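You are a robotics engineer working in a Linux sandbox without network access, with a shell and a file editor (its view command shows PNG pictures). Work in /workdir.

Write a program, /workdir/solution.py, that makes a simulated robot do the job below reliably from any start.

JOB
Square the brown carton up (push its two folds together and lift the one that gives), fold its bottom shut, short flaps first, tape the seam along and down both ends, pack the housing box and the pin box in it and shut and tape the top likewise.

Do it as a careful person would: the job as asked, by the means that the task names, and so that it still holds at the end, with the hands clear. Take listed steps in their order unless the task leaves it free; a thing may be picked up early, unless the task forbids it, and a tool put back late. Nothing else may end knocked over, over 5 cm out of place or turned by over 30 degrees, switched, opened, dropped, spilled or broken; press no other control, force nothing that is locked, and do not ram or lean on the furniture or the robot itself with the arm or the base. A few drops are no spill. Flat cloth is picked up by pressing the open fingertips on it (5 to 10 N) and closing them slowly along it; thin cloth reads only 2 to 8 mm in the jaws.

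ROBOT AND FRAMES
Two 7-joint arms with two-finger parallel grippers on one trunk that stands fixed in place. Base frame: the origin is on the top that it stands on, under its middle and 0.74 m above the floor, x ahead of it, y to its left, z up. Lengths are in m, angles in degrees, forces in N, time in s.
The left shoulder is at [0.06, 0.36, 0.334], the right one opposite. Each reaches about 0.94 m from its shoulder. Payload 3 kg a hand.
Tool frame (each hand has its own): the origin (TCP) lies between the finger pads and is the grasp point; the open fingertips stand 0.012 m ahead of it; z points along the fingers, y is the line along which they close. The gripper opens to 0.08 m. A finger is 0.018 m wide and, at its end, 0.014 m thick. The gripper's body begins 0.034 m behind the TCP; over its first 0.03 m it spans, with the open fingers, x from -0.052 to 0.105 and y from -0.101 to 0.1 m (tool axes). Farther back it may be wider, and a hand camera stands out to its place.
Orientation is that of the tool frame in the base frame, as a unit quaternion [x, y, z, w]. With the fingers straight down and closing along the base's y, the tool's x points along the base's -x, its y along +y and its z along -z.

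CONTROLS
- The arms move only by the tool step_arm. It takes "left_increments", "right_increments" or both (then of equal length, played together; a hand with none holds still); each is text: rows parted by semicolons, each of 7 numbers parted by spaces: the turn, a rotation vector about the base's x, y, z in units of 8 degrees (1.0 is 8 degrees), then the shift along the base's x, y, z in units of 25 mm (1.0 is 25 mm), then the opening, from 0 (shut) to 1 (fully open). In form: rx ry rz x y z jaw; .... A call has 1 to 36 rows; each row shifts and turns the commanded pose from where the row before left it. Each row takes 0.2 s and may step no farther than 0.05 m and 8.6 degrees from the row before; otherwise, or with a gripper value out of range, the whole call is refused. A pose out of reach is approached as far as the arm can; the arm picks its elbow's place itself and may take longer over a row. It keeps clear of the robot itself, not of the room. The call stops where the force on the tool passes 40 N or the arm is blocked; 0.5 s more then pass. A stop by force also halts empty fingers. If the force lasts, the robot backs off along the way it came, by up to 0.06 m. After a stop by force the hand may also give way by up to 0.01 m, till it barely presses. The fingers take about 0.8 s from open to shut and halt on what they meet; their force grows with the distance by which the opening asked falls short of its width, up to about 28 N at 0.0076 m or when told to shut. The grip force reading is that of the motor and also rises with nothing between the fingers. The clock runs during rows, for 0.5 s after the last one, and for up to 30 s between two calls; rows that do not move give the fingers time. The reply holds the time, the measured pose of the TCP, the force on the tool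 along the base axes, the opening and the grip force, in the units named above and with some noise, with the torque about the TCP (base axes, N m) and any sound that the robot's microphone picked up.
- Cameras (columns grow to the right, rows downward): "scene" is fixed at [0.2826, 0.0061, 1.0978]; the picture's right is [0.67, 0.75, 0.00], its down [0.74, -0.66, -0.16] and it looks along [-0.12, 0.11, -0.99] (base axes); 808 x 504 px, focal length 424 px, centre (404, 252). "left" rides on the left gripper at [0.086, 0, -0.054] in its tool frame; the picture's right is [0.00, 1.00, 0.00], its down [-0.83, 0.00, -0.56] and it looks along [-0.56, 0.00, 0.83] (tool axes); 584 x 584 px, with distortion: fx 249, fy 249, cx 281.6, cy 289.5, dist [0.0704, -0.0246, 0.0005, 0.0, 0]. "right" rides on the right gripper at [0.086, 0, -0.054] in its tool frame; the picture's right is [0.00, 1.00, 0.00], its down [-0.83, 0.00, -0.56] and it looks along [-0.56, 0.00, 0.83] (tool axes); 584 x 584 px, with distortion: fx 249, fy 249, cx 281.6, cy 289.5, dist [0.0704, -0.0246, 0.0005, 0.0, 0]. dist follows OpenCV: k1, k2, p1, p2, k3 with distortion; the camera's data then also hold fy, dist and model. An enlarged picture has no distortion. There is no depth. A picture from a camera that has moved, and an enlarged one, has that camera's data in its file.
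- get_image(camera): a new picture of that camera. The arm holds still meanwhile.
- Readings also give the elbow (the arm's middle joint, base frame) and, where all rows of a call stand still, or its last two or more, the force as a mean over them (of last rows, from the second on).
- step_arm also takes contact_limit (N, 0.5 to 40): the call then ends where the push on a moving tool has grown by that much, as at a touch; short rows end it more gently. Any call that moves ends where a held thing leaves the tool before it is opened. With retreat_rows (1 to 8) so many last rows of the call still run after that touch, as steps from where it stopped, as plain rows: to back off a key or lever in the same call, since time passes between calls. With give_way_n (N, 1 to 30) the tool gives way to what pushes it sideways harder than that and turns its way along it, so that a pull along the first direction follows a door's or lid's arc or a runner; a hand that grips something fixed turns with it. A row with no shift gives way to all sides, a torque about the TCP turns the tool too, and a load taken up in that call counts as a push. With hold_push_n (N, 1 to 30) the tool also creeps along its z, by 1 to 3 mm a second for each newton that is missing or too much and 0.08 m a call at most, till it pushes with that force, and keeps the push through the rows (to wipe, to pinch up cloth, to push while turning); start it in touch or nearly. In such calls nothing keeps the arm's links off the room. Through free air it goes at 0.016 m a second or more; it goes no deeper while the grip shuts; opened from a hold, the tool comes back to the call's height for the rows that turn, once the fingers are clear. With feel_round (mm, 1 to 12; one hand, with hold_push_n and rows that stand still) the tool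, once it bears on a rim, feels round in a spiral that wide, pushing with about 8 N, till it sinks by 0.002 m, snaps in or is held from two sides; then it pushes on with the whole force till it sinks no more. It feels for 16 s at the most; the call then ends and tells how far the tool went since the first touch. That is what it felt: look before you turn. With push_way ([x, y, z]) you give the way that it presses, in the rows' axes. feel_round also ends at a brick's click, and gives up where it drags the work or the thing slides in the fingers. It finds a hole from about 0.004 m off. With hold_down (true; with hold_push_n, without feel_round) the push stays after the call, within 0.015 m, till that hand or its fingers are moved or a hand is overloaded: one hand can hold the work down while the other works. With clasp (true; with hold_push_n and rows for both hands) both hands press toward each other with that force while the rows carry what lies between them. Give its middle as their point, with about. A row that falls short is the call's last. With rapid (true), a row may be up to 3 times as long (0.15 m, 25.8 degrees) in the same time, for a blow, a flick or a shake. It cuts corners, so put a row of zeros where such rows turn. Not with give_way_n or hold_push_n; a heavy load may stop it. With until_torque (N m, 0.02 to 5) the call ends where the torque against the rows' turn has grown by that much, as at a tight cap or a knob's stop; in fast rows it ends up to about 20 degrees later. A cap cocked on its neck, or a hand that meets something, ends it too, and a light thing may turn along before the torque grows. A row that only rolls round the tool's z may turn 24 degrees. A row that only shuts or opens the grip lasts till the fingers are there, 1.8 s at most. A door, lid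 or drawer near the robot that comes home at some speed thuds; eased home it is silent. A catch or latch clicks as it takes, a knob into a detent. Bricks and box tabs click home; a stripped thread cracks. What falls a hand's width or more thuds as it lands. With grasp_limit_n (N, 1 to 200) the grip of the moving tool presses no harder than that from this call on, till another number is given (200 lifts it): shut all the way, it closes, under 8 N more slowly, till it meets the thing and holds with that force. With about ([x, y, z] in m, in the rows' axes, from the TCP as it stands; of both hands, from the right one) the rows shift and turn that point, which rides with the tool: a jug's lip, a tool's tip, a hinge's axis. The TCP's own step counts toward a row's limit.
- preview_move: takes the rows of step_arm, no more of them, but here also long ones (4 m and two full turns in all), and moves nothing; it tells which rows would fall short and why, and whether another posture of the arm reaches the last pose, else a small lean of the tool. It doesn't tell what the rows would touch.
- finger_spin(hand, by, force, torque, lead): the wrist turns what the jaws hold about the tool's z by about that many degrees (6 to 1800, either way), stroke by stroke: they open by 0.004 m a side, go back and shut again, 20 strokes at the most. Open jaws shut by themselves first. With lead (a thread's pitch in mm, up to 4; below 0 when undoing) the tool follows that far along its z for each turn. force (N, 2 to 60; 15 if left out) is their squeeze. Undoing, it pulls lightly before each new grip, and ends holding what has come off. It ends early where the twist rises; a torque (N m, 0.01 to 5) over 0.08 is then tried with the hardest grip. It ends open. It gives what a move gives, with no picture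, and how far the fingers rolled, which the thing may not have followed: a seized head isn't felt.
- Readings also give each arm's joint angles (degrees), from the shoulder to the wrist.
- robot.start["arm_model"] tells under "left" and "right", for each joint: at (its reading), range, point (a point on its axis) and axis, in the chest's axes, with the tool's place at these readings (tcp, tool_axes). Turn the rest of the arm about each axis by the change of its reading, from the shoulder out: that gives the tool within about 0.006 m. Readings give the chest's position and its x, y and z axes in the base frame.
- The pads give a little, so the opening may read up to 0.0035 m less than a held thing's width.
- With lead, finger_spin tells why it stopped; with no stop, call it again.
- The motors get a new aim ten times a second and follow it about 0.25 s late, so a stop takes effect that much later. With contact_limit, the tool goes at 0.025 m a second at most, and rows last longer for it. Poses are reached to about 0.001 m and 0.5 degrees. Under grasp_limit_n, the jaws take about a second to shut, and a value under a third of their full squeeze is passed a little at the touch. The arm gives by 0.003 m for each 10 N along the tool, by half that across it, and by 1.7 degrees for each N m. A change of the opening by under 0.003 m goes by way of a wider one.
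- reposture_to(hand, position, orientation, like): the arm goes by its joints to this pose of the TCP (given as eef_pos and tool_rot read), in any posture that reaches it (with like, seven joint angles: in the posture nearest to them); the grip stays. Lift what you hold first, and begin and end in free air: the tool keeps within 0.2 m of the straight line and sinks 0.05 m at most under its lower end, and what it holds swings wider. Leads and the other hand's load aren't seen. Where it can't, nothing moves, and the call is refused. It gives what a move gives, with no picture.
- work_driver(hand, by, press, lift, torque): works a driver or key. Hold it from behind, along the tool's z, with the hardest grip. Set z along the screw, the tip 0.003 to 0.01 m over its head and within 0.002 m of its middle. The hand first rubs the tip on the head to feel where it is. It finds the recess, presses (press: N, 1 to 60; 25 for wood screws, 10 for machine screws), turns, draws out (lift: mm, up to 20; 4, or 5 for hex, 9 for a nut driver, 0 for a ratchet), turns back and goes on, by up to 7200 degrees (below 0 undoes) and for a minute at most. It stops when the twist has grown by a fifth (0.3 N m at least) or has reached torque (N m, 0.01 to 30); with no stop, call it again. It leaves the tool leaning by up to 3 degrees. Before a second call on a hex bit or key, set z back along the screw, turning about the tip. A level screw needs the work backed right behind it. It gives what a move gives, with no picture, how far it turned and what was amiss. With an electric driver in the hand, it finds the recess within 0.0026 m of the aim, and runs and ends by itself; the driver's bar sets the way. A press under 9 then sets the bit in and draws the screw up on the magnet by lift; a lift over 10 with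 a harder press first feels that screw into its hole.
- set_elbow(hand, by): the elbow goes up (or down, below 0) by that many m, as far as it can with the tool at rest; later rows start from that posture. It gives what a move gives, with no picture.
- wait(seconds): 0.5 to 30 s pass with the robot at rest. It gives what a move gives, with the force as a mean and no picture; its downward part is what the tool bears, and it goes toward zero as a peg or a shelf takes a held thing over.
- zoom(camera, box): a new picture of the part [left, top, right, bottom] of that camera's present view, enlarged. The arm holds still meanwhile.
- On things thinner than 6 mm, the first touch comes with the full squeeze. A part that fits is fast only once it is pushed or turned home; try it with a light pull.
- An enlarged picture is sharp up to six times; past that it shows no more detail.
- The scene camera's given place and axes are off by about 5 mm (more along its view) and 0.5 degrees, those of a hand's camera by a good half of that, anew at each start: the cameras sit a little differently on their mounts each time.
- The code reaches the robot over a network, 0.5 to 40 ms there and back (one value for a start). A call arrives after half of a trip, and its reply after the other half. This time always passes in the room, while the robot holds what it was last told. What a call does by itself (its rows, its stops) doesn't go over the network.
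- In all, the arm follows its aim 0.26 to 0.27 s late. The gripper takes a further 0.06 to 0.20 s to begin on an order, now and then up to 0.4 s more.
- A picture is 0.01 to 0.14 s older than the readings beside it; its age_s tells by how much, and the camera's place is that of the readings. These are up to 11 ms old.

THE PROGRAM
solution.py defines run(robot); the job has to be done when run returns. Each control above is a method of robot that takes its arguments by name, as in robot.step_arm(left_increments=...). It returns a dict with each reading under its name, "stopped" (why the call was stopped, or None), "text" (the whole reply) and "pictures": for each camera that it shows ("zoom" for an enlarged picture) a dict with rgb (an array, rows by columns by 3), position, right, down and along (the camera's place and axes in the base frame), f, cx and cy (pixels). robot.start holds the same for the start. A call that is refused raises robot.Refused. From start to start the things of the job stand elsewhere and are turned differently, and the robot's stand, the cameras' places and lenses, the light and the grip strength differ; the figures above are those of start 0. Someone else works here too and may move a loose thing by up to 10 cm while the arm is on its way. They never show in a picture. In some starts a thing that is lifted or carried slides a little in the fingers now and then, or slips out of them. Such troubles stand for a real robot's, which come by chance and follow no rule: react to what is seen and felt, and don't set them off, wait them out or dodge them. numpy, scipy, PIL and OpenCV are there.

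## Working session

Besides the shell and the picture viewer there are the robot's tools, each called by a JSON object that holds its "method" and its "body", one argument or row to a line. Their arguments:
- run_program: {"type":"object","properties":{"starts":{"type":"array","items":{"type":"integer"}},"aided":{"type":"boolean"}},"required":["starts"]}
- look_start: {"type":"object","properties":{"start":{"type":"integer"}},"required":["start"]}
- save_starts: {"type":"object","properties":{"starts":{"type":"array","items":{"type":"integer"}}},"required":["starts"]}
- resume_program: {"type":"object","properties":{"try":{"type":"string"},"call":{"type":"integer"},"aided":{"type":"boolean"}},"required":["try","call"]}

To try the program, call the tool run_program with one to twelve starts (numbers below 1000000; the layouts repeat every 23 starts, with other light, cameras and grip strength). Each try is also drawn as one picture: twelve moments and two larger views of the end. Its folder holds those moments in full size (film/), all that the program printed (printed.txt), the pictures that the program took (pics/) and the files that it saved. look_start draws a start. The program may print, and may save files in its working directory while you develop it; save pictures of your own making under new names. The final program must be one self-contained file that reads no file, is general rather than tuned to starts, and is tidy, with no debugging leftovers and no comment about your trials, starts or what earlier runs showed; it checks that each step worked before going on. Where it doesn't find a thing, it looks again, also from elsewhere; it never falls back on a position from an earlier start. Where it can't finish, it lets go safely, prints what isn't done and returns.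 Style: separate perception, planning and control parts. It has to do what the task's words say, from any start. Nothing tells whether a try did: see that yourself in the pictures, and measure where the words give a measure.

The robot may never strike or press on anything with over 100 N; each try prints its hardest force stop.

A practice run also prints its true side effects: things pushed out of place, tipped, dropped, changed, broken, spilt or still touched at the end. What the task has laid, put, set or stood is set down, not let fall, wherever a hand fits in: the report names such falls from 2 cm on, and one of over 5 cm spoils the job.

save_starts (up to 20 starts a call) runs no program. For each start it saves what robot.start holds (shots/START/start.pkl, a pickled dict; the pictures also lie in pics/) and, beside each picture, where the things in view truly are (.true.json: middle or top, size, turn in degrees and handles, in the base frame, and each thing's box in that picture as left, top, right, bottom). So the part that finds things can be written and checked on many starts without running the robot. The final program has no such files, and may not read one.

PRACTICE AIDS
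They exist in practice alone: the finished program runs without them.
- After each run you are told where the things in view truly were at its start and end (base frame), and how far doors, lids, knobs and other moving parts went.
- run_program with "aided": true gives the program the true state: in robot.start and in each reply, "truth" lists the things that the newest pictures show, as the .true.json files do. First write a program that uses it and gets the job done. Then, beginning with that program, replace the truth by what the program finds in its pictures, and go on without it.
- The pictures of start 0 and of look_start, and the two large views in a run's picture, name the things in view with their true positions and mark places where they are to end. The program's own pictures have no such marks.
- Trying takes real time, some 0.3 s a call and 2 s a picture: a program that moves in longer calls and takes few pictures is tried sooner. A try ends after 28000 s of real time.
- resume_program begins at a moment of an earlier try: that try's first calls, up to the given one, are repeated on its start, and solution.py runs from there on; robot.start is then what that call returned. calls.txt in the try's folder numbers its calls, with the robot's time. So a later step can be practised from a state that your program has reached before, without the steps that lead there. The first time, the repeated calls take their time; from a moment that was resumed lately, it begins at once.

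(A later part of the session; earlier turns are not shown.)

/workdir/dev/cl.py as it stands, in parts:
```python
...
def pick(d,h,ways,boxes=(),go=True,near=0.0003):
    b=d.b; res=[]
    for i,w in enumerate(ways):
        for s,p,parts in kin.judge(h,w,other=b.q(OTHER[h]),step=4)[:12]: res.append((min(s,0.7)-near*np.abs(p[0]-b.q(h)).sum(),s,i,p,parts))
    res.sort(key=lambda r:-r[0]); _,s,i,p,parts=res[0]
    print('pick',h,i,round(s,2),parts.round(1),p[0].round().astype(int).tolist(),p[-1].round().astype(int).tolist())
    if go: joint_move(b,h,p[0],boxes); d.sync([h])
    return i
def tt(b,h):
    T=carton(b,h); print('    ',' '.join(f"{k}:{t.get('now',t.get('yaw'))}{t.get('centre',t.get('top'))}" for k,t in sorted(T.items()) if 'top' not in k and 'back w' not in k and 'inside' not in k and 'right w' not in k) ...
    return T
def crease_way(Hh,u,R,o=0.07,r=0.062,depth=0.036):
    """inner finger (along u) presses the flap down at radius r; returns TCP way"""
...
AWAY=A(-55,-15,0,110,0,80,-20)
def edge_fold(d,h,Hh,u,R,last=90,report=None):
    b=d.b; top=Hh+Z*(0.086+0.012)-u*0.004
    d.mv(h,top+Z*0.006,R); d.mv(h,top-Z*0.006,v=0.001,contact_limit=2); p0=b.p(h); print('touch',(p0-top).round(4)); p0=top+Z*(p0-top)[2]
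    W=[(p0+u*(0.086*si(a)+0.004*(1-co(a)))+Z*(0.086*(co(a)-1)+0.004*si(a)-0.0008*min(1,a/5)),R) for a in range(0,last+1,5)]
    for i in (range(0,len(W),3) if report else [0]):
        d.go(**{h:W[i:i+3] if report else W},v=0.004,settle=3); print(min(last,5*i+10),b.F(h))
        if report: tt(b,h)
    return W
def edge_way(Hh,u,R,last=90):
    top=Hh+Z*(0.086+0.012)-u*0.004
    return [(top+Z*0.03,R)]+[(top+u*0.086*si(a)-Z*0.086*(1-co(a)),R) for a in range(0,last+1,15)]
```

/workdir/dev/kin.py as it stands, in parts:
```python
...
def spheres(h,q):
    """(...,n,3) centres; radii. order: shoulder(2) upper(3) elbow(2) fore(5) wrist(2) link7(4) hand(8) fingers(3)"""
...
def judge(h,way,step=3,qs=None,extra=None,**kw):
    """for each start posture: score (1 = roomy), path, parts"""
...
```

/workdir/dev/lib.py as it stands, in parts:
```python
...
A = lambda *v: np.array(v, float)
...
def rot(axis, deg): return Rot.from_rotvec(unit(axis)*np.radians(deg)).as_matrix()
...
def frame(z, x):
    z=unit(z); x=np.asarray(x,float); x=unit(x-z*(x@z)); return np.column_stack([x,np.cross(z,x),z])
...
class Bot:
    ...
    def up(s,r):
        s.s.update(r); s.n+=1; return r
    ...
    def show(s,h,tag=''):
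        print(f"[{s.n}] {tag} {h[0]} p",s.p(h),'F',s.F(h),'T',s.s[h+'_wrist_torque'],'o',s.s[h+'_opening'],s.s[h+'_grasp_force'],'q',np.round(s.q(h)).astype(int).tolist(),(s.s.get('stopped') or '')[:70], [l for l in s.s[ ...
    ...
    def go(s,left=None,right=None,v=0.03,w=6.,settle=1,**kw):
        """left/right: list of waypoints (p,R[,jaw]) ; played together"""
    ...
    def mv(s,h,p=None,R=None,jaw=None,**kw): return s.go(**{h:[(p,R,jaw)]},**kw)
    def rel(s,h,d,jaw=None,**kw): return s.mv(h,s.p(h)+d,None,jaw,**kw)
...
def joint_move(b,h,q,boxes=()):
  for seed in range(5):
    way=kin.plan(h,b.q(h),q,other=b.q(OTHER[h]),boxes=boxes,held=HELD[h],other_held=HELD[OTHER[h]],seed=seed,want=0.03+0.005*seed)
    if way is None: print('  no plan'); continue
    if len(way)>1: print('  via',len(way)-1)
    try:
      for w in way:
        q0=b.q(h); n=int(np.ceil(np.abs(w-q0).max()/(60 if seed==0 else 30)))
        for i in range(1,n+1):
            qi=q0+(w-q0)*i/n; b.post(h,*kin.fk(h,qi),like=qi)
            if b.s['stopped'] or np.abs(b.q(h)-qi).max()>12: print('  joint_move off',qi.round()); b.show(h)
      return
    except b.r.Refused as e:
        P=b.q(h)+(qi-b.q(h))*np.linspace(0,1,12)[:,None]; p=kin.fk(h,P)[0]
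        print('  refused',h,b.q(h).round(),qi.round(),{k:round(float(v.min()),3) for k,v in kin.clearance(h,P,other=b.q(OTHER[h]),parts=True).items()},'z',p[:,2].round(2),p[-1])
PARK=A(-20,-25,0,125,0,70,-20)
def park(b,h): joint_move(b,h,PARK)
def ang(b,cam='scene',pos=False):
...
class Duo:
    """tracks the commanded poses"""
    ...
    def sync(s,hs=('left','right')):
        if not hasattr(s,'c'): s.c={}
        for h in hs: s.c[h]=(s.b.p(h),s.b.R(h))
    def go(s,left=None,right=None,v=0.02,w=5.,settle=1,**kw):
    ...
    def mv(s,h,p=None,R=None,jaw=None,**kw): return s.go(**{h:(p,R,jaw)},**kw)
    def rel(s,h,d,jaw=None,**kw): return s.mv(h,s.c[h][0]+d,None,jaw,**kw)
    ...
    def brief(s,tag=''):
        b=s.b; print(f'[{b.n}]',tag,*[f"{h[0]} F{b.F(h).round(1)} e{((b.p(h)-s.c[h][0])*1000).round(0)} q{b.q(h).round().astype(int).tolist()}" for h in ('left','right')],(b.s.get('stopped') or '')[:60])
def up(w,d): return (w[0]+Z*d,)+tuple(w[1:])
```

```bash
cd /workdir; cat dev/kin.py; cat solution.py; cat dev/sheet.py dev/film.py
```

```text
import numpy as np
from scipy.spatial.transform import Rotation as Rot
np.set_printoptions(precision=4, suppress=True, linewidth=160)
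X,Y,Z=np.eye(3)
MIR=np.diag([1.,-1,1])
SH=np.array([0.06,-0.36,0.334])
LO=np.array([-164,-99,-164,6,-164,-33,-209.]); HI=np.array([164,99,164,174,164,179,119.])
UP,OFF,FORE,WR,TOOL=0.316,0.0825,0.384,0.088,0.207
def _r(axis,a):
    c,s=np.cos(a),np.sin(a); R=np.zeros(np.shape(a)+(3,3)); i,j=(axis+1)%3,(axis+2)%3
    R[...,axis,axis]=1; R[...,i,i]=c; R[...,j,j]=c; R[...,i,j]=-s; R[...,j,i]=s; return R
def chain(q):
    """right arm. returns frames and points; q (...,7) degrees"""
    a=np.radians(np.asarray(q,float))
    R2=_r(2,a[...,0])@_r(1,a[...,1]); R3=R2@_r(2,a[...,2]); R4=R3@_r(1,a[...,3]); R5=R4@_r(2,a[...,4]); R6=R5@_r(1,a[...,5])
    R7=R6@_r(2,a[...,6])
    U=SH+R3[...,2]*UP; E=U+R3[...,0]*OFF; Fo=E-R4[...,0]*OFF; W=Fo+R4[...,2]*FORE
    P7=W-R6[...,0]*WR; T=P7+R6[...,2]*TOOL
    return dict(R2=R2,R3=R3,R4=R4,R5=R5,R6=R6,R=R7,U=U,E=E,F=Fo,W=W,P7=P7,p=T)
def mirror(h,p,R):
    return (p,R) if h=='right' else (np.asarray(p)@MIR,MIR@R@MIR)
def fk(h,q):
    c=chain(q); return mirror(h,c['p'],c['R'])
Q7=np.arange(-207,118,2.)
def ik(h,p,R,q7=Q7,margin=0.):
    p,R=mirror(h,np.asarray(p,float),R)
    q7=np.asarray(q7,float); R6=R@_r(2,-np.radians(q7))
    W=p-R[:,2]*TOOL+R6[...,0]*WR-SH; d=np.linalg.norm(W,axis=1)
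    l1,l2=np.hypot(UP,OFF),np.hypot(FORE,OFF)
    with np.errstate(invalid='ignore'):
        q4=np.arccos((d*d-l1*l1-l2*l2)/(2*l1*l2))+np.arctan2(OFF,UP)+np.arctan2(OFF,FORE)
        # shoulder-to-wrist vector in the forearm's frame
        vx=OFF*np.cos(q4)-UP*np.sin(q4)-OFF; vz=OFF*np.sin(q4)+UP*np.cos(q4)+FORE
        w=np.einsum('nji,nj->ni',R6,W); base=np.arctan2(-w[:,0],w[:,2]); dl=np.arccos(vz/np.hypot(w[:,0],w[:,2]))
        out=[]
        for sg in (1,-1):
            q6=base+sg*dl; R5=R6@_r(1,-q6); u=np.einsum('nji,nj->ni',R5,W)
            q5=np.arctan2(-u[:,1]/vx,u[:,0]/vx); R3=R5@_r(2,-q5)@_r(1,-q4)
            for s2 in (1,-1):
                q2=s2*np.arccos(np.clip(R3[:,2,2],-1,1)); q1=np.arctan2(s2*R3[:,1,2],s2*R3[:,0,2]); q3=np.arctan2(s2*R3[:,2,1],-s2*R3[:,2,0])
                out.append(np.c_[np.degrees(np.c_[q1,q2,q3,q4,q5]),(np.degrees(q6)+90)%360-90,q7])
        q=np.vstack(out)
        return q[np.all((q>=LO+margin)&(q<=HI-margin),axis=1)]
def jmargin(q): return np.minimum(q-LO,HI-q).min(axis=-1)
HAND=np.array([[0,y,-0.066,0.034] for y in (-0.068,-0.034,0,0.034,0.068)]+[[0.088,0,-0.058,0.02],[0.055,0,-0.07,0.014],[-0.04,0,-0.064,0.02]])
def spheres(h,q):
    """(...,n,3) centres; radii. order: shoulder(2) upper(3) elbow(2) fore(5) wrist(2) link7(4) hand(8) fingers(3)"""
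    c=chain(q); y2=c['R2'][...,1]; z3=c['R3'][...,2]; y4=c['R4'][...,1]; z5=c['R5'][...,2]; y5=c['R5'][...,1]; z7=c['R'][...,2]
    L=[(SH+y2*0.06,.065),(SH-y2*0.06,.065),(SH+z3*0.1,.062),(SH+z3*0.17,.06),(SH+z3*0.24,.06),(c['E']+y4*0.05,.062),(c['E']-y4*0.05,.062),
       (c['W']-z5*0.31,.06),(c['W']-z5*0.23,.06),(c['W']-z5*0.17+y5*0.05,.045),(c['W']-z5*0.12+y5*0.08,.035),(c['W']-z5*0.06+y5*0.08,.04),
       (c['W']+y5*0.075,.052),(c['W'],.055),
       (c['P7']-z7*0.04,.046),(c['P7']+z7*0.01,.048),(c['P7']+z7*0.06,.046),(c['P7']+z7*0.09,.046)]
    for s in HAND: L.append((c['p']+c['R']@s[:3],s[3]))
    for y in (-0.045,0,0.045): L.append((c['p']+c['R']@np.array([0,y,-0.012]),.014))
    C=np.stack([a for a,_ in L],axis=-2); r=np.array([b for _,b in L])
    return (C if h=='right' else C@MIR),r
_B=np.array([[0.06,-0.36,0.05,0.075],[0.06,-0.36,0.12,0.065],[0.06,-0.36,0.19,0.06],[0.06,-0.36,0.26,0.06],[-0.02,-0.36,0.06,0.075]])
BASES=np.vstack([_B,_B*[1,-1,1,1]])
POST=np.array([[0,0,0.03,0.055],[0,0,0.08,0.055],[0.03,0,0.14,0.035],[-0.03,0,0.14,0.04],[-0.09,0,0.14,0.04],[-0.15,0,0.95,0.1]]+[[-0.02-0.24*(z-0.16),0,z,0.03] for z in np.arange(0.18,0.9,0.04)])
def gap(C,r,O):
    return (np.linalg.norm(C[...,:,None,:]-O[:,:3],axis=-1)-r[:,None]-O[:,3]).min(axis=(-1,-2))
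def box_gap(C,r,box):
    c,R,hs=box; d=np.abs((C-c)@R)-hs
    return (np.linalg.norm(np.maximum(d,0),axis=-1)+np.minimum(d.max(-1),0)-r)
def clearance(h,q,other=None,boxes=(),parts=False):
    C,r=spheres(h,q)
    o={'base':gap(C[...,5:,:],r[5:],BASES),'post':gap(C,r,POST),
       'self':(np.linalg.norm(C[...,10:,None,:]-C[...,None,:5,:],axis=-1)-r[10:,None]-r[:5]).min(axis=(-1,-2)),
       'fold':(np.linalg.norm(C[...,18:,None,:]-C[...,None,7:12,:],axis=-1)-r[18:,None]-r[7:12]).min(axis=(-1,-2)),
       'table':(C[...,:18,2]-r[:18]).min(-1)}
    if other is not None:
        Co,ro=spheres('left' if h=='right' else 'right',other); o['other']=gap(C,r,np.c_[Co,ro])
    for i,b in enumerate(boxes): o[f'box{i}']=box_gap(C,r,b).min(-1)
    return o if parts else np.min(list(o.values()),axis=0)
def jac(q):
    c=chain(q); ax=np.array([Z,c['R2'][:,1],c['R3'][:,2],c['R4'][:,1],c['R5'][:,2],c['R6'][:,1],c['R'][:,2]])
    P=np.array([SH,SH,SH,c['E'],c['W'],c['W'],c['P7']])
    return c['p'],c['R'],np.vstack([np.cross(ax,c['p']-P).T,ax.T])
def track(h,q,poses):
    """least-motion following of a list of (p,R); returns the joint path"""
    out=[]
    for p,R in poses:
        qs=ik(h,p,R,np.clip(q[6]+np.arange(-20,20.1,0.5),LO[6],HI[6]))
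        if len(qs)==0: return None
        d=np.linalg.norm(qs-q,axis=1)
        if d.min()>40: return None
        q=qs[d.argmin()]; out.append(q)
    return np.array(out)
def interp(way,v=0.02,w=6.):
    out=[way[0][:2]]
    for (p0,R0,*_),(p1,R1,*_) in zip(way,way[1:]):
        r=Rot.from_matrix(R1@R0.T).as_rotvec(); n=max(1,int(np.ceil(max(np.linalg.norm(p1-p0)/v,np.degrees(np.linalg.norm(r))/w))))
        out+=[(p0+(p1-p0)*t,Rot.from_rotvec(r*t).as_matrix()@R0) for t in np.arange(1,n+1)/n]
    return out
def rate(h,qs,**kw):
    return np.minimum(np.minimum(jmargin(qs),25)/25,np.minimum(clearance(h,qs,**kw),0.05)/0.05)
def best_start(h,way,near=None,n=14,**kw):
    """posture at way[0] from which the path is followed with the widest margins"""
    poses=interp(way); qs=ik(h,*poses[0])
    if not len(qs): return None,-9,None
    sc=rate(h,qs,**kw)-0.001*np.abs(qs[:,[2,4]]).sum(1)
    if near is not None: sc=sc-0.001*np.abs(qs-near).sum(1)
    best=(None,-9,None); seen=[]; bs=-9
    for i in np.argsort(-sc):
        if any(np.abs(qs[i]-s).max()<15 for s in seen): continue
        seen.append(qs[i]); path=track(h,qs[i],poses)
        if path is not None:
            r=rate(h,path,**kw).min(); s=r-0.001*np.abs(qs[i,[2,4]]).sum()-(0 if near is None else 0.001*np.abs(qs[i]-near).sum())
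            if s>bs: best=(qs[i],r,path); bs=s
        if len(seen)>=n: break
    return best
def body(h,q,held=None):
    C,r=spheres(h,q)
    if held is not None:
        p,R=fk(h,q); C=np.concatenate([C,p[...,None,:]+np.einsum('...ij,kj->...ki',R,held[:,:3])],axis=-2); r=np.r_[r,held[:,3]]
    return C,r
def free_gap(h,q,other=None,boxes=(),held=None,other_held=None):
    C,r=body(h,q,held); g=[clearance(h,q),(C[...,18:,2]-r[18:]).min(-1)]
    if held is not None:
        n=len(held); g+=[gap(C[...,-n:,:],r[-n:],np.vstack([BASES,POST])),(np.linalg.norm(C[...,-n:,None,:]-C[...,None,:12,:],axis=-1)-r[-n:,None]-r[:12]).min(axis=(-1,-2))]
    if other is not None:
        Co,ro=body('left' if h=='right' else 'right',other,other_held); g.append(gap(C,r,np.c_[Co,ro]))
    g+=[box_gap(C,r,b).min(-1) for b in boxes]
    return np.min(g,axis=0)
def plan(h,q0,q1,want=0.03,seed=0,**kw):
    g0,g1=free_gap(h,q0,**kw),free_gap(h,q1,**kw); rg=np.random.default_rng(seed)
    def ok(a,b):
        n=int(np.abs(a-b).max()/3)+2; P=a+(b-a)*np.linspace(0,1,n)[:,None]
        need=np.minimum(want,np.minimum(g0-0.003+0.0008*np.maximum(np.abs(P-q0).max(1)-4,0),g1-0.003+0.0008*np.maximum(np.abs(P-q1).max(1)-4,0)))
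        return np.all(free_gap(h,P,**kw)>=need)
    if ok(q0,q1): return [q1]
    T=[([q0],[-1]),([q1],[-1])]
    for it in range(800):
        (Na,Pa),(Nb,Pb)=T[it%2],T[1-it%2]
        s=rg.uniform(LO+8,HI-8) if it%5==4 else np.clip(q0+(q1-q0)*rg.uniform()+rg.normal(0,35,7),LO+8,HI-8)
        i=np.linalg.norm(np.array(Na)-s,axis=1).argmin(); d=s-Na[i]; new=Na[i]+d*min(1,rg.uniform(10,50)/np.abs(d).max())
        if not ok(Na[i],new): continue
        Na.append(new); Pa.append(i); j=np.linalg.norm(np.array(Nb)-new,axis=1).argmin()
        if ok(new,Nb[j]):
            def back(N,P,k):
                o=[]
                while k>=0: o.append(N[k]); k=P[k]
                return o
            path=back(Na,Pa,len(Na)-1)[::-1]+back(Nb,Pb,j)
            if it%2: path=path[::-1]
            for _ in range(40):
                if len(path)<3: break
                i=rg.integers(0,len(path)-2); j=rg.integers(i+2,len(path))
                if ok(path[i],path[j]): path=path[:i+1]+path[j:]
            return path[1:]
    return None
def all_starts(h,way,**kw):
    poses=interp(way); qs=ik(h,*poses[0],Q7[::2]); out=[]
    for q in qs[rate(h,qs,**kw)>0]:
        path=track(h,q,poses)
        if path is not None: out.append((rate(h,path,**kw).min(),path))
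    return sorted(out,key=lambda o:-o[0])
def jacs(q):
    c=chain(q); ax=np.stack([np.broadcast_to(Z,c['p'].shape),c['R2'][...,1],c['R3'][...,2],c['R4'][...,1],c['R5'][...,2],c['R6'][...,1],c['R'][...,2]],-2)
    S=np.broadcast_to(SH,c['p'].shape); P=np.stack([S,S,S,c['E'],c['W'],c['W'],c['P7']],-2)
    return c['p'],c['R'],np.concatenate([np.cross(ax,c['p'][...,None,:]-P),ax*0.3],-1).swapaxes(-1,-2)
def follow(h,qs,poses):
    """least-motion tracking for many start postures at once. returns paths (n,m,7), errors (n,m)"""
    q=np.array(qs,float); out=[]; err=[]
    for p,R in poses:
        p,R=mirror(h,p,R)
        for it in range(2):
            pc,Rc,J=jacs(q); D=R@Rc.swapaxes(-1,-2)
            e=np.concatenate([p-pc,0.15*np.stack([D[:,2,1]-D[:,1,2],D[:,0,2]-D[:,2,0],D[:,1,0]-D[:,0,1]],-1)],-1)
            dq=np.degrees(np.einsum('nji,nj->ni',J,np.linalg.solve(J@J.swapaxes(-1,-2)+2e-5*np.eye(6),e[...,None])[...,0]))
            q=q+dq/np.maximum(1,np.abs(dq).max(1,keepdims=True)/8)
        out.append(q); err.append(np.linalg.norm(e,axis=1))
    return np.stack(out,1),np.stack(err,1)
def judge(h,way,step=3,qs=None,extra=None,**kw):
    """for each start posture: score (1 = roomy), path, parts"""
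    poses=interp(way,0.008,2.5)
    if qs is None:
        qs=ik(h,*poses[0],Q7[::step],2)
        if len(qs): qs=qs[clearance(h,qs,**kw)>0]
    if not len(qs): return []
    P,E=follow(h,qs,poses); S=P[:,::2]
    sv=np.linalg.svd(jacs(S)[2],compute_uv=False)[...,-1].min(1)
    parts=np.c_[jmargin(P).min(1)/20,clearance(h,S,**kw).min(1)/0.04,(sv-0.005)/0.025,1.5-E.max(1)/0.004]
    if extra: parts=np.c_[parts,extra(S)]
    sc=parts.min(1); return [(float(sc[i]),P[i],parts[i]) for i in np.argsort(-sc)]
def say(o): return 'none' if not o else f"{o[0][0]:.2f} {o[0][2].round(1)} {o[0][1][0].round().astype(int).tolist()} -> {o[0][1][-1].round().astype(int).tolist()}"
import sys; sys.path.insert(0,'/workdir/dev')
from cl import *
def run(robot):
    b=Bot(robot); d=Duo(b); b.jaw['left']=0.87; b.jaw['right']=0; HS=('left','right'); h='left'
    box=[(A(0.176,0.08,0.135),np.eye(3),A(0.1,0.135,0.135))]
    joint_move(b,h,AWAY,box); d.sync()
    for h,u,Hh in (('right',rot(Z,2)@-Y,A(0.172,0.198,0.183)),):
        ways=[]
        for s in (1,-1):
            v=np.cross(u,Z); R=frame(-Z,s*v); W=crease_way(Hh-v*s*0.026,u,R); ways.append([up(W[0],0.06)]+W)
        w=ways[pick(d,h,ways,box)]
        d.mv(h,jaw=0.07/0.08,settle=2); d.go(**{h:w[1:]},v=0.005,settle=1); d.brief('135')
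        d.mv(h,jaw=0.015/0.08,settle=3); b.show(h); tt(b,h)
        d.mv(h,jaw=0.07/0.08,settle=3)
        d.go(**{h:w[-2:5:-1]},v=0.005); d.rel(h,Z*0.12,jaw=0,v=0.01); T=tt(b,h)
    for name,sg in (('back',1),('front',-1)):
        t=T[name+' bottom flap']; u=rot(Z,T['']['yaw']-90)@X*sg; Hh=np.array(t['centre'])+u*0.002; Hh[2]=0.187
        ways=[edge_way(Hh,u,frame(-Z,s*np.cross(u,Z)),75) for s in (1,-1)]
        w=ways[pick(d,h,ways,box)]
        W=edge_fold(d,h,Hh,u,w[0][1],90,report=name=='back'); tt(b,h)
        d.go(**{h:W[-2:7:-1]},v=0.008); d.rel(h,Z*0.06); T=tt(b,h)
"""sheet.py run [first [last]] [-c cols] [-h height] : contact sheet of a run's pictures -> view/a.png"""
import sys,glob,cv2,numpy as np,os
a=sys.argv[1:]; cols=3; H=420
if '-c' in a: i=a.index('-c'); cols=int(a[i+1]); del a[i:i+2]
if '-h' in a: i=a.index('-h'); H=int(a[i+1]); del a[i:i+2]
pat=''
if '-n' in a: i=a.index('-n'); pat=a[i+1]; del a[i:i+2]
runs=sorted(glob.glob('/workdir/runs/*'),key=lambda s:int(os.path.basename(s).split('_')[0]))
run=runs[-1] if (not a or a[0]=='.') else [r for r in runs if int(os.path.basename(r).split('_')[0])==int(a[0])][0]
fs=sorted(glob.glob(run+'/pics/*.png')); num=lambda f:int(os.path.basename(f).split('_')[0])
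if len(a)>1 and ',' in a[1]: fs=[f for f in fs if num(f) in [int(x) for x in a[1].split(',') if x]]
else: fs=[f for f in fs if (int(a[1]) if len(a)>1 else 1)<=num(f)<=(int(a[2]) if len(a)>2 else 9999)]
fs=[f for f in fs if pat in os.path.basename(f)]
ims=[]
for f in fs:
    im=cv2.imread(f); im=cv2.resize(im,(int(im.shape[1]*H/im.shape[0]),H),interpolation=cv2.INTER_AREA)
    g=np.percentile(im,98); im=np.clip(im*(235/max(g,120)),0,255).astype(np.uint8)
    cv2.putText(im,os.path.basename(f)[:-4],(4,16),0,0.5,(0,255,255),1); ims.append(im)
rows=[np.hstack(ims[i:i+cols]) for i in range(0,len(ims),cols)]; W=max(r.shape[1] for r in rows)
cv2.imwrite('/workdir/view/a.png',np.vstack([np.pad(r,((0,0),(0,W-r.shape[1]),(0,0))) for r in rows])); print(run,len(fs))
import sys,glob,cv2,numpy as np,os
runs=sorted(glob.glob('/workdir/runs/*'),key=lambda s:int(os.path.basename(s).split('_')[0]))
run=runs[-1] if sys.argv[1]=='.' else [r for r in runs if int(os.path.basename(r).split('_')[0])==int(sys.argv[1])][0]
fs=sorted(glob.glob(run+'/film/*.png')); idx=[int(x) for x in sys.argv[2].split(',')] if len(sys.argv)>2 else range(len(fs))
ims=[]
for i in idx:
    im=cv2.imread(fs[i]); im=cv2.resize(im,(520,324) if len(idx)>4 else (700,437),interpolation=cv2.INTER_AREA); g=np.percentile(im,98); im=np.clip(im*(235/max(g,120)),0,255).astype(np.uint8); cv2.putText(im,os.path.basename(fs[i]),(4,16),0,0.5,(0,255,255),1); ims.append(im)
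c=3 if len(idx)>4 else 2
while len(ims)%c: ims.append(ims[0]*0)
cv2.imwrite('/workdir/view/a.png',np.vstack([np.hstack(ims[i:i+c]) for i in range(0,len(ims),c)]))
```

View /workdir/start0/pics/000_scene.png

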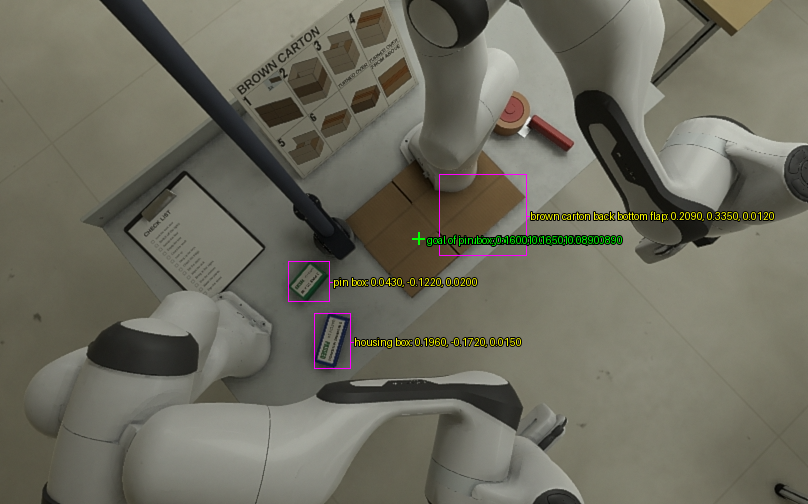

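```bash
cd /workdir/dev; cat > t.py <<'E'
from cl import *
for xc in (0.17,0.2,0.23):
  for zh in (0.183,0.105):
    for s in (1,-1):
      for tx in (0,15):
        R=rot(Y,tx)@frame(-Z,s*X); x=xc-s*0.026
        W=[(A(x,-0.19,zh+0.13),R),(A(x,-0.19,zh+0.06),R),(A(x,-0.124,zh+0.05),R),(A(x,-0.124,zh-0.024),R)]
        o=kin.judge('right',W,step=3)
        # mirror gap
        best=None
        for sc,P,parts in o[:15]:
            C,r=kin.spheres('right',P); g=(-C[...,1]-r).min()*2
            v=min(sc,g/0.04)
            if best is None or v>best[0]: best=(v,sc,g,P,parts)
        print(xc,zh,s,tx,None if best is None else (round(best[1],2),round(best[2],3),best[4].round(1),best[3][0].round().tolist(),best[3][-1].round().tolist()))
E
python t.py; tail -5 ../runs/028_start0/printed.txt | cut -c1-900
```

```text
0.17 0.183 1 0 (-0.3, np.float64(0.044), array([-0.3,  0.4,  3.7,  1.4]), [15.0, -93.0, 36.0, 171.0, 37.0, 101.0, -159.0], [19.0, -78.0, 76.0, 176.0, 75.0, 79.0, -156.0])
0.17 0.183 1 15 (0.04, np.float64(0.023), array([0. , 0.2, 4.3, 1.4]), [-7.0, -90.0, 40.0, 165.0, 42.0, 117.0, -177.0], [-1.0, -87.0, 77.0, 170.0, 79.0, 104.0, -171.0])
0.17 0.183 -1 0 (-0.06, np.float64(0.025), array([-0.1,  0.7,  4.3,  1.4]), [-6.0, -93.0, 43.0, 167.0, 44.0, 102.0, 3.0], [1.0, -86.0, 81.0, 171.0, 80.0, 88.0, 10.0])
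0.17 0.183 -1 15 (0.21, np.float64(0.009), array([0.2, 1. , 4.8, 1.5]), [-9.0, -75.0, 40.0, 162.0, 39.0, 104.0, 3.0], [-9.0, -63.0, 73.0, 166.0, 69.0, 82.0, 5.0])
0.17 0.105 1 0 None
0.17 0.105 1 15 None
0.17 0.105 -1 0 None
0.17 0.105 -1 15 (-0.12, np.float64(0.01), array([-0.1,  1. ,  2.5,  1.4]), [4.0, -65.0, 43.0, 172.0, 43.0, 86.0, 9.0], [-19.0, -29.0, 88.0, 167.0, 68.0, 47.0, 5.0])
0.2 0.183 1 0 (-0.16, np.float64(0.044), array([-0.2,  0.7,  4. ,  1.4]), [1.0, -94.0, 40.0, 168.0, 41.0, 103.0, -171.0], [8.0, -85.0, 80.0, 173.0, 80.0, 87.0, -165.0])
0.2 0.183 1 15 (0.13, np.float64(0.013), array([0.1, 0.8, 4.7, 1.5]), [-8.0, -81.0, 40.0, 163.0, 40.0, 109.0, -177.0], [-6.0, -73.0, 75.0, 168.0, 73.0, 91.0, -174.0])
0.2 0.183 -1 0 (0.09, np.float64(0.006), array([0.1, 0.6, 4.6, 1.4]), [-14.0, -90.0, 45.0, 164.0, 46.0, 101.0, -3.0], [-8.0, -85.0, 81.0, 168.0, 81.0, 87.0, 4.0])
0.2 0.183 -1 15 (0.4, np.float64(0.044), array([0.4, 0.7, 5.5, 1.5]), [-73.0, 90.0, 127.0, 159.0, -40.0, 102.0, 93.0], [-64.0, 81.0, 96.0, 163.0, -67.0, 81.0, 97.0])
0.2 0.105 1 0 None
0.2 0.105 1 15 (-0.11, np.float64(-0.001), array([-0.1,  0.4,  3.8,  1.4]), [-10.0, -90.0, 56.0, 171.0, 56.0, 110.0, -183.0], [-11.0, -82.0, 96.0, 168.0, 94.0, 96.0, -178.0])
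0.2 0.105 -1 0 None
0.2 0.105 -1 15 (0.07, np.float64(0.044), array([0.1, 0.1, 4.5, 1.5]), [93.0, -76.0, -61.0, 168.0, -44.0, 84.0, 81.0], [124.0, -57.0, -100.0, 163.0, -70.0, 53.0, 93.0])
0.23 0.183 1 0 (-0.04, np.float64(0.022), array([-0. ,  0.8,  4.4,  1.4]), [-6.0, -90.0, 43.0, 167.0, 43.0, 100.0, -177.0], [-1.0, -82.0, 80.0, 171.0, 79.0, 84.0, -171.0])
0.23 0.183 1 15 (0.25, np.float64(0.044), array([0.2, 0.4, 5.2, 1.5]), [-75.0, 88.0, 130.0, 162.0, -36.0, 99.0, -87.0], [-64.0, 75.0, 97.0, 166.0, -64.0, 75.0, -82.0])
0.23 0.183 -1 0 (0.23, np.float64(0.044), array([0.2, 0.2, 5.1, 1.5]), [-80.0, 83.0, 133.0, 162.0, -47.0, 95.0, 87.0], [-66.0, 67.0, 101.0, 166.0, -73.0, 70.0, 99.0])
0.23 0.183 -1 15 (0.59, np.float64(0.044), array([0.6, 1.2, 5.9, 1.5]), [-76.0, 84.0, 125.0, 156.0, -40.0, 99.0, 87.0], [-64.0, 76.0, 96.0, 160.0, -65.0, 78.0, 92.0])
0.23 0.105 1 0 None
0.23 0.105 1 15 (-0.08, np.float64(0.017), array([-0.1,  1.1,  2. ,  1.3]), [3.0, -62.0, 42.0, 171.0, 42.0, 84.0, -171.0], [-20.0, -22.0, 87.0, 167.0, 63.0, 41.0, -173.0])
0.23 0.105 -1 0 (-0.07, np.float64(-0.013), array([-0.1,  0.8,  3.5,  1.4]), [-4.0, -69.0, 52.0, 172.0, 50.0, 74.0, 3.0], [-25.0, -45.0, 97.0, 164.0, 81.0, 45.0, -2.0])
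0.23 0.105 -1 15 (0.4, np.float64(0.044), array([0.4, 0.4, 5.3, 1.5]), [-78.0, 88.0, 112.0, 162.0, -53.0, 95.0, 87.0], [-61.0, 82.0, 80.0, 158.0, -82.0, 77.0, 95.0])
    C back bottom flap {'centre': [0.116, 0.019, 0.23], 'now': -0.4}
    C front top flap {'centre': [0.285, -0.016, 0.043], 'now': 0.5}
    C back top flap {'centre': [0.116, 0.019, 0.043], 'now': 0.8}
    C {'centre': [0.286, -0.016, 0.137], 'yaw': 90.0, 'tilt': 90}
    C inside {'top': [0.199, -0.017, 0.181], 'yaw': 90.0}
```

```bash
cd /workdir; cat runs/032_start0/solution.py; tail -12 runs/032_start0/printed.txt | cut -c1-700; sed -n 205,226p runs/032_start0/calls.txt | cut -c1-150; cat runs/013_start0/solution.py; cat runs/014_start0/solution.py
```

```text
import sys; sys.path.insert(0,'/workdir/dev')
from cl import *
def run(robot):
    b=Bot(robot); d=Duo(b); b.jaw['left']=0; b.jaw['right']=0; HS=('left','right'); h='left'
    box=[(A(0.18,0.09,0.135),np.eye(3),A(0.1,0.135,0.135))]
    for h,u,Hh in (('left',Y,A(0.179,-0.029,0.183)),('right',-Y,A(0.179,0.211,0.183))):
        ways=[]
        for s in (1,-1):
            R=frame(-Z,s*X); W=crease_way(Hh-X*s*0.026,u,R); ways.append([up(W[0],0.06)]+W)
        w=ways[pick(d,h,ways,box)]
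        d.mv(h,jaw=0.07/0.08,settle=2); d.go(**{h:w[1:7]},v=0.005,settle=3); d.brief('90'); tt(b,h)
        d.go(**{h:w[7:]},v=0.004,settle=3); d.brief('135'); tt(b,h)
        for o in (0.045,0.03,0.022,0.016):
            d.mv(h,jaw=o/0.08,settle=3); b.show(h); tt(b,h)
        d.mv(h,jaw=0.07/0.08,settle=3); tt(b,h)
        d.go(**{h:w[-2:5:-1]},v=0.005); d.rel(h,Z*0.12,v=0.01); T=tt(b,h)
        joint_move(b,h,PARK,box); d.sync()
[28] 135 l F[ 0.5 -0.1  1.1] e[ 1. -0.  0.] q[-20, -25, 0, 125, 0, 70, -20] r F[ 0.  -0.6 -0.6] e[17. 14. 54.] q[45, 20, 32, 113, -14, 50, 83] 
     :103.0[0.209, 0.099, 0.136] backF:-1.3[0.037, 0.066, 0.23] frontF:0.9[0.208, 0.099, 0.23] leftF:90.2[0.142, 0.006, 0.183] leftW:88.1[0.15, -0.037, 0.136] rightF:57.9[0.104, 0.165, 0.206]
[30]  r p [0.2224 0.2256 0.2155] F [-0.1  0.  -0.9] T [0.0, 0.03, -0.01] o 0.0452 0.1 q [45, 20, 32, 113, -14, 50, 83]  
     :103.0[0.209, 0.099, 0.136] backF:-1.3[0.037, 0.066, 0.23] frontF:0.9[0.208, 0.099, 0.23] leftF:90.2[0.142, 0.006, 0.183] leftW:88.1[0.15, -0.037, 0.136] rightF:57.9[0.104, 0.165, 0.206]
[32]  r p [0.2223 0.2256 0.2155] F [0.3 0.2 0.2] T [-0.01, -0.02, 0.02] o 0.0301 0.2 q [45, 20, 32, 113, -14, 50, 83]  
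     :103.0[0.209, 0.099, 0.136] backF:-1.3[0.037, 0.066, 0.23] frontF:0.9[0.208, 0.099, 0.23] leftF:90.2[0.142, 0.006, 0.183] leftW:88.1[0.15, -0.037, 0.136] rightF:57.9[0.104, 0.165, 0.206]
[34]  r p [0.2223 0.2256 0.2155] F [-0.3  0.3 -0.1] T [-0.01, 0.01, 0.04] o 0.0217 0.0 q [45, 20, 32, 113, -14, 50, 83]  
     :103.0[0.209, 0.099, 0.136] backF:-1.3[0.037, 0.066, 0.23] frontF:0.9[0.208, 0.099, 0.23] leftF:90.2[0.142, 0.006, 0.183] leftW:88.1[0.15, -0.037, 0.136] rightF:57.9[0.104, 0.165, 0.206]
[36]  r p [0.2223 0.2256 0.2155] F [ 0.4 -0.4 -0.9] T [0.01, -0.01, 0.01] o 0.0158 0.0 q [45, 20, 32, 113, -14, 50, 83]  
     :103.0[0.209, 0.099, 0.136] backF:-1.3[0.037, 0.066, 0.23] frontF:0.9[0.208, 0.099, 0.23] leftF:90.2[0.142, 0.006, 0.183] leftW:88.1[0.15, -0.037, 0.136] rightF:57.9[0.104, 0.165, 0.206]
     :103.0[0.209, 0.099, 0.136] backF:-1.3[0.037, 0.066, 0.23] frontF:0.9[0.208, 0.099, 0.23] leftF:90.2[0.142, 0.006, 0.183] leftW:88.1[0.15, -0.037, 0.136] rightF:57.9[0.104, 0.165, 0.206]
     :103.0[0.208, 0.098, 0.136] backF:-1.3[0.037, 0.065, 0.23] frontF:0.9[0.208, 0.098, 0.23] leftF:90.2[0.142, 0.005, 0.183] leftW:87.7[0.15, -0.037, 0.136] rightF:57.9[0.103, 0.165, 0.206]
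205 384.1 s reposture_to
206 385.8 s step_arm
207 392.3 s step_arm
208 392.3 s get_image
209 395.9 s step_arm
210 395.9 s get_image
211 397.6 s step_arm
212 397.6 s get_image
213 399.3 s step_arm
214 399.3 s get_image
215 400.9 s step_arm
216 400.9 s get_image
217 402.4 s step_arm
218 402.4 s get_image
219 404.3 s step_arm
220 404.3 s get_image
221 407.5 s step_arm
222 410.6 s step_arm
223 410.6 s get_image
224 412.5 s reposture_to
225 414.6 s reposture_to
226 416.5 s reposture_to
import sys; sys.path.insert(0,'/workdir/dev')
from lib import *
def gun(b):
    b.img('scene'); b.truth('gun')
def run(robot):
    b=Bot(robot)
    park(b,'right')
    G=rot(Z,-170); g=A(0.086,0.586,0)
    p=g+G@A(-0.045,-0.015,0.029)
    for sx in (1,-1):
        R=frame(-Z,sx*G[:,0]); print(sx,kin.best_start('left',[(p+Z*0.07,R),(p,R)])[:2])
    R=frame(-Z,-G[:,0])
    begin(b,'left',[(p+Z*0.07,R),(p,R)])
    b.mv('left',p+Z*0.05,R,settle=4); b.show('left')
    b.mv('left',p,R,v=0.01,settle=4); b.show('left')
    b.img('left')
    b.mv('left',jaw=0,settle=3); b.show('left')
    b.rel('left',Z*0.01,v=0.003,settle=5); b.show('left')
    b.rel("left",Z*0.05,v=0.01,settle=5); b.show('left')
    b.wait(3); b.show('left'); b.img('left'); gun(b)
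    b.wait(10); b.show('left'); gun(b)
import sys; sys.path.insert(0,'/workdir/dev')
from lib import *
def run(robot):
    b=Bot(robot)
    t=-Y; n=Z; c=A(0.24,0.08,0.014+0.012)
    way=[gun_tool(c+Z*0.1,t,n,60),gun_tool(c,t,n,60),gun_tool(c+t*0.15,t,n,60)]
    b.mv('left',A(0.2,0.68,0.1),v=0.01); b.show('left')
    begin(b,'left',way); b.wait(2); b.show('left')
    b.img('scene'); b.truth('gun')
    aim(b,'right',c+t*0.03,A(0.1,-0.1,0.16))
    b.mv('left',*gun_tool(c+Z*0.01,t,n,60),settle=4); b.show('left')
    snap(b,'right',c+Z*0.02,0.15)
    b.rel('left',-Z*0.03,v=0.002,contact_limit=3); b.show('left')
    for i in range(8):
        b.rel('left',t*0.01,v=0.005,settle=3); b.show('left')
        if i in(0,3,7): snap(b,'right',c+t*0.01*i+Z*0.02,0.17)
    b.truth('gun')
```

```bash
cd /workdir; python - <<'E'
import re
s=open('dev/lib.py').read()
s=s.replace("""p[:,2].round(2),p[-1])
PARK""","""p[:,2].round(2),p[-1])
  raise RuntimeError('joint_move failed')
PARK""")
open('dev/lib.py','w').write(s)
E
cat > solution.py <<'E'
import sys; sys.path.insert(0,'/workdir/dev')
from cl import *
def run(robot):
    b=Bot(robot); d=Duo(b); b.jaw['left']=0.87; b.jaw['right']=0; HS=('left','right'); h='left'
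    box=[(A(0.19,0.0,0.135),np.eye(3),A(0.1,0.135,0.135))]
    R=b.R(h); s=np.sign(R[0,0]); print(s,b.p(h))
    p=A(0.176-s*0.026,-0.046,0.183-0.02)
    d.mv(h,p+Z*0.04,R); d.mv(h,p,R,v=0.005); d.mv(h,jaw=0.016/0.08,settle=3); tt(b,h)
    d.rel(h,A(0.02,-0.074,0.003),v=0.006); d.brief('dragged'); d.mv(h,jaw=0.07/0.08,settle=3)
    d.rel(h,Z*0.13,v=0.01); T=tt(b,h)
    joint_move(b,h,AWAY,box); d.sync()
    h='right'; G=rot(Z,T['']['yaw']-90); u=-G[:,1]
    Hh=np.array(T['left wall']['centre'])-u*0.242; Hh[2]=0.183; print('Hh',Hh)
    ways=[]
    for s in (1,-1):
        v=np.cross(u,Z); R=frame(-Z,s*v); W=crease_way(Hh-v*s*0.026,u,R); ways.append([up(W[0],0.06)]+W)
    w=ways[pick(d,h,ways,box)]
    d.mv(h,jaw=0.07/0.08,settle=2); d.go(**{h:w[1:]},v=0.005,settle=1); d.brief('135')
    d.mv(h,jaw=0.015/0.08,settle=3); b.show(h); tt(b,h)
    d.mv(h,jaw=0.07/0.08,settle=3)
    d.go(**{h:w[-2:5:-1]},v=0.005); d.rel(h,Z*0.12,jaw=0,v=0.01); T=tt(b,h)
    for name,sg in (('back',1),('front',-1)):
        t=T[name+' bottom flap']; u=rot(Z,T['']['yaw']-90)@X*sg; Hh=np.array(t['centre'])+u*0.002; Hh[2]=0.187
        ways=[edge_way(Hh,u,frame(-Z,s*np.cross(u,Z)),75) for s in (1,-1)]
        w=ways[pick(d,h,ways,box)]
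        W=edge_fold(d,h,Hh,u,w[0][1],90,report=name=='back'); tt(b,h)
        d.go(**{h:W[-2:7:-1]},v=0.008); d.rel(h,Z*0.06); T=tt(b,h)
E
```

```text
(no output)
```

{"method": "resume_program", "body": {
  "try": "032_start0",
  "call": 223,
  "aided": true
}}

```text
start 0: the program ran to its end; ended at 498 s after 52 calls; force stops 3, the hardest at 46 N; side effects: none; picture: runs/034_start0/film.png
truly, at the start (base frame, m): housing box middle [0.196, -0.172, 0.015], turned -57.0 degrees; brown carton inside top [0.16, 0.165, 0.089], turned 90.0 degrees; pin box middle [0.043, -0.122, 0.02], turned -80.0 degrees; brown carton back bottom flap middle [0.209, 0.335, 0.012], turned to 0.0 degrees (shut 90.0, open 0.0)
truly, at the end (base frame, m): brown carton middle [0.295, 0.013, 0.136], turned 99.0 degrees; housing box middle [0.15, 0.78, 0.015], turned 0.0 degrees; brown carton inside top [0.209, 0.0, 0.181], turned 99.0 degrees; pin box middle [0.03, -0.178, 0.02], turned -116.0 degrees; brown carton front bottom flap middle [0.265, 0.008, 0.218], turned to 45.1 degrees (shut 90.0, open 0.0); brown carton back bottom flap middle [0.149, -0.004, 0.221], turned to 38.5 degrees (shut 90.0, open 0.0); brown carton left bottom flap middle [0.222, -0.075, 0.18], turned to 93.8 degrees (shut 90.0, open 0.0); brown carton right bottom flap middle [0.195, 0.08, 0.184], turned to 88.6 degrees (shut 90.0, open 0.0); brown carton left wall middle [0.228, -0.118, 0.136], turned to 87.8 degrees (shut 90.0, open 0.0); brown carton back wall middle [0.123, -0.008, 0.136], turned to 92.2 degrees (shut 90.0, open 0.0); brown carton right wall middle [0.19, 0.123, 0.136], turned to 87.8 degrees (shut 90.0, open 0.0); brown carton front top flap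 middle [0.298, 0.013, 0.043], turned to -3.7 degrees (shut 90.0, open 0.0); brown carton right top flap middle [0.19, 0.122, 0.046], turned to 0.6 degrees (shut 90.0, open 0.0); brown carton back top flap middle [0.126, -0.007, 0.043], turned to 4.2 degrees (shut 90.0, open 0.0)
truly, parts that move: brown carton back bottom flap turns from 90 (shut) to 0 (open) degrees: 0 at the start, -1.4 to 71.3 on the way, 38.5 at the end; brown carton left bottom flap turns from 90 (shut) to 0 (open) degrees: 90.4 at the start, 90.4 to 156.8 on the way, 93.8 at the end; brown carton front bottom flap turns from 90 (shut) to 0 (open) degrees: 1.2 at the start, 0.7 to 86.7 on the way, 45.1 at the end; brown carton left wall turns from 90 (shut) to 0 (open) degrees: 88.5 at the start, 86.6 to 89.5 on the way, 87.8 at the end; brown carton right bottom flap turns from 90 (shut) to 0 (open) degrees: 57.9 at the start, 57.8 to 157.6 on the way, 88.6 at the end; brown carton back wall turns from 90 (shut) to 0 (open) degrees: 91.5 at the start, 90.5 to 93.4 on the way, 92.2 at the end; brown carton right wall turns from 90 (shut) to 0 (open) degrees: 88.5 at the start, 86.6 to 89.5 on the way, 87.8 at the end; brown carton back top flap turns from 90 (shut) to 0 (open) degrees: 3.1 at the start, 0.2 to 7 on the way, 4.2 at the end
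 153, 20, 63, -31] [44, -21, 28, 157, 14, 43, -37]
touch [-0.0003  0.0002  0.0001]
10 [-1.  -0.6  1.8]
     :97.0[0.286, 0.004, 0.136] backF:4.1[0.116, -0.011, 0.23] frontF:1.1[0.285, 0.004, 0.23] leftF:94.0[0.21, -0.081, 0.18] leftW:87.9[0.214, -0.124, 0.136] rightF:85.7[0.188, 0.075, 0.186]
25 [-2.5 -1.5 10.1]
     :97.0[0.291, 0.007, 0.136] backF:14.4[0.129, -0.008, 0.229] frontF:1.1[0.291, 0.007, 0.23] leftF:94.0[0.216, -0.079, 0.18] leftW:88.4[0.22, -0.122, 0.136] rightF:85.9[0.194, 0.077, 0.186]
40 [ 1.2 -0.2  9.5]
     :97.0[0.285, 0.009, 0.136] backF:33.4[0.136, -0.008, 0.223] frontF:1.1[0.284, 0.009, 0.23] leftF:94.0[0.209, -0.079, 0.18] leftW:89.2[0.214, -0.122, 0.136] rightF:86.7[0.189, 0.077, 0.186]
55 [ 1.  -1.8  6.3]
     :97.0[0.281, 0.01, 0.136] backF:51.0[0.142, -0.006, 0.214] frontF:1.1[0.281, 0.009, 0.23] leftF:93.9[0.205, -0.079, 0.18] leftW:89.5[0.21, -0.121, 0.136] rightF:87.7[0.185, 0.078, 0.185]
70 [-0.1 -1.7 12.4]
     :97.0[0.282, 0.01, 0.136] backF:65.1[0.148, -0.005, 0.205] frontF:1.0[0.281, 0.01, 0.23] leftF:93.9[0.206, -0.078, 0.18] leftW:89.3[0.211, -0.121, 0.136] rightF:88.6[0.186, 0.078, 0.184]
85 [-1.7 -0.3  3.2]
     :97.0[0.285, 0.009, 0.136] backF:70.8[0.153, -0.002, 0.201] frontF:1.4[0.284, 0.009, 0.23] leftF:93.9[0.21, -0.077, 0.18] leftW:88.2[0.214, -0.12, 0.136] rightF:89.2[0.188, 0.079, 0.184]
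90 [ 0.9 -1.   3.1]
     :97.0[0.289, 0.009, 0.136] backF:71.3[0.156, -0.002, 0.201] frontF:1.5[0.287, 0.009, 0.23] leftF:93.9[0.214, -0.077, 0.18] leftW:87.9[0.218, -0.12, 0.136] rightF:89.3[0.191, 0.079, 0.184]
     :97.0[0.289, 0.009, 0.136] backF:71.3[0.156, -0.002, 0.201] frontF:1.5[0.287, 0.009, 0.23] leftF:93.9[0.214, -0.077, 0.18] leftW:87.9[0.218, -0.12, 0.136] rightF:89.3[0.191, 0.079, 0.184]
     :98.0[0.304, 0.012, 0.136] backF:38.6[0.158, -0.001, 0.221] frontF:1.1[0.303, 0.012, 0.23] leftF:93.9[0.229, -0.074, 0.18] leftW:87.9[0.234, -0.117, 0.136] rightF:88.6[0.205, 0.082, 0.184]
pick right 1 1.02 [1.  2.5 4.5 1.5] [12, -22, 42, 139, 17, 59, -55] [19, -24, 49, 154, 25, 45, -51]
touch [-0.0005 -0.0011  0.0002]
10 [ 0.3 -2.   8.4]
     :99.0[0.295, 0.013, 0.136] backF:52.8[0.156, -0.001, 0.213] frontF:86.7[0.252, 0.007, 0.189] leftF:93.8[0.222, -0.074, 0.18] leftW:87.7[0.227, -0.117, 0.136] rightF:89.4[0.195, 0.081, 0.183]
     :99.0[0.295, 0.013, 0.136] backF:38.5[0.149, -0.004, 0.221] frontF:45.1[0.265, 0.008, 0.218] leftF:93.8[0.222, -0.075, 0.18] leftW:87.8[0.228, -0.118, 0.136] rightF:88.6[0.195, 0.08, 0.184]
```

```bash
cd /workdir; head -12 runs/034_start0/printed.txt | cut -c1-400; wc -l runs/034_start0/calls.txt; ls runs/034_start0/pics | tail -22; python dev/sheet.py . -c 4 -h 330
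```

```text
1.0 [ 0.1538 -0.0154  0.3192]
     :93.0[0.261, 0.067, 0.136] backF:-1.3[0.086, 0.067, 0.23] frontF:1.2[0.26, 0.067, 0.23] leftF:156.4[0.181, -0.037, 0.144] leftW:86.6[0.181, -0.055, 0.136] rightF:57.8[0.168, 0.152, 0.206]
[5] dragged l F[-0.2  0.2 -0.5] e[-1. -1. -1.] q[32, 9, 45, 138, -11, 36, -95] r F[ 0.2  0.5 -0.4] e[ 0. -0.  0.] q[-19, -25, -1, 125, 0, 70, -20] 
     :94.0[0.279, -0.012, 0.136] backF:-1.3[0.104, -0.017, 0.23] frontF:1.2[0.278, -0.012, 0.23] leftF:106.2[0.199, -0.094, 0.171] leftW:87.6[0.2, -0.136, 0.136] rightF:57.8[0.185, 0.071, 0.206]
Hh [0.1831 0.1054 0.183 ]
pick right 0 1.43 [1.7 1.6 2.4 1.4] [-6, -24, 74, 129, 27, 61, 49] [-35, -22, 109, 137, 33, 40, 45]
[15] 135 l F[0.7 0.4 0.3] e[-0.  0.  0.] q[-52, -15, -2, 110, -1, 80, -19] r F[ 0.9 -0.3  4.6] e[-0.  0.  1.] q[-35, -21, 109, 138, 32, 40, 46] 
[16]  r p [0.209  0.1088 0.1624] F [-0.6  1.4  2.7] T [-0.03, -0.02, -0.02] o 0.017 5.6 q [-36, -21, 110, 137, 32, 40, 45]  
     :96.0[0.282, -0.001, 0.136] backF:-1.3[0.108, -0.014, 0.23] frontF:1.2[0.282, -0.001, 0.23] leftF:94.1[0.206, -0.086, 0.18] leftW:87.9[0.209, -0.129, 0.136] rightF:157.6[0.184, 0.097, 0.143]
     :97.0[0.282, 0.004, 0.136] backF:-1.3[0.108, -0.011, 0.23] frontF:1.2[0.281, 0.004, 0.23] leftF:94.0[0.206, -0.081, 0.18] leftW:87.7[0.21, -0.124, 0.136] rightF:94.9[0.184, 0.075, 0.18]
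pick right 0 0.86 [0.9 0.9 5.2 1.5] [52, -39, 29, 153, 20, 63, -31] [44, -21, 28, 157, 14, 43, -37]
touch [-0.0003  0.0002  0.0001]
275 runs/034_start0/calls.txt
306_right.json
306_right.png
308_right.json
308_right.png
310_right.json
310_right.png
312_right.json
312_right.png
314_right.json
314_right.png
316_right.json
316_right.png
318_right.json
318_right.png
319_right.json
319_right.png
323_right.json
323_right.png
329_right.json
329_right.png
332_right.json
332_right.png
/workdir/runs/034_start0 16
```

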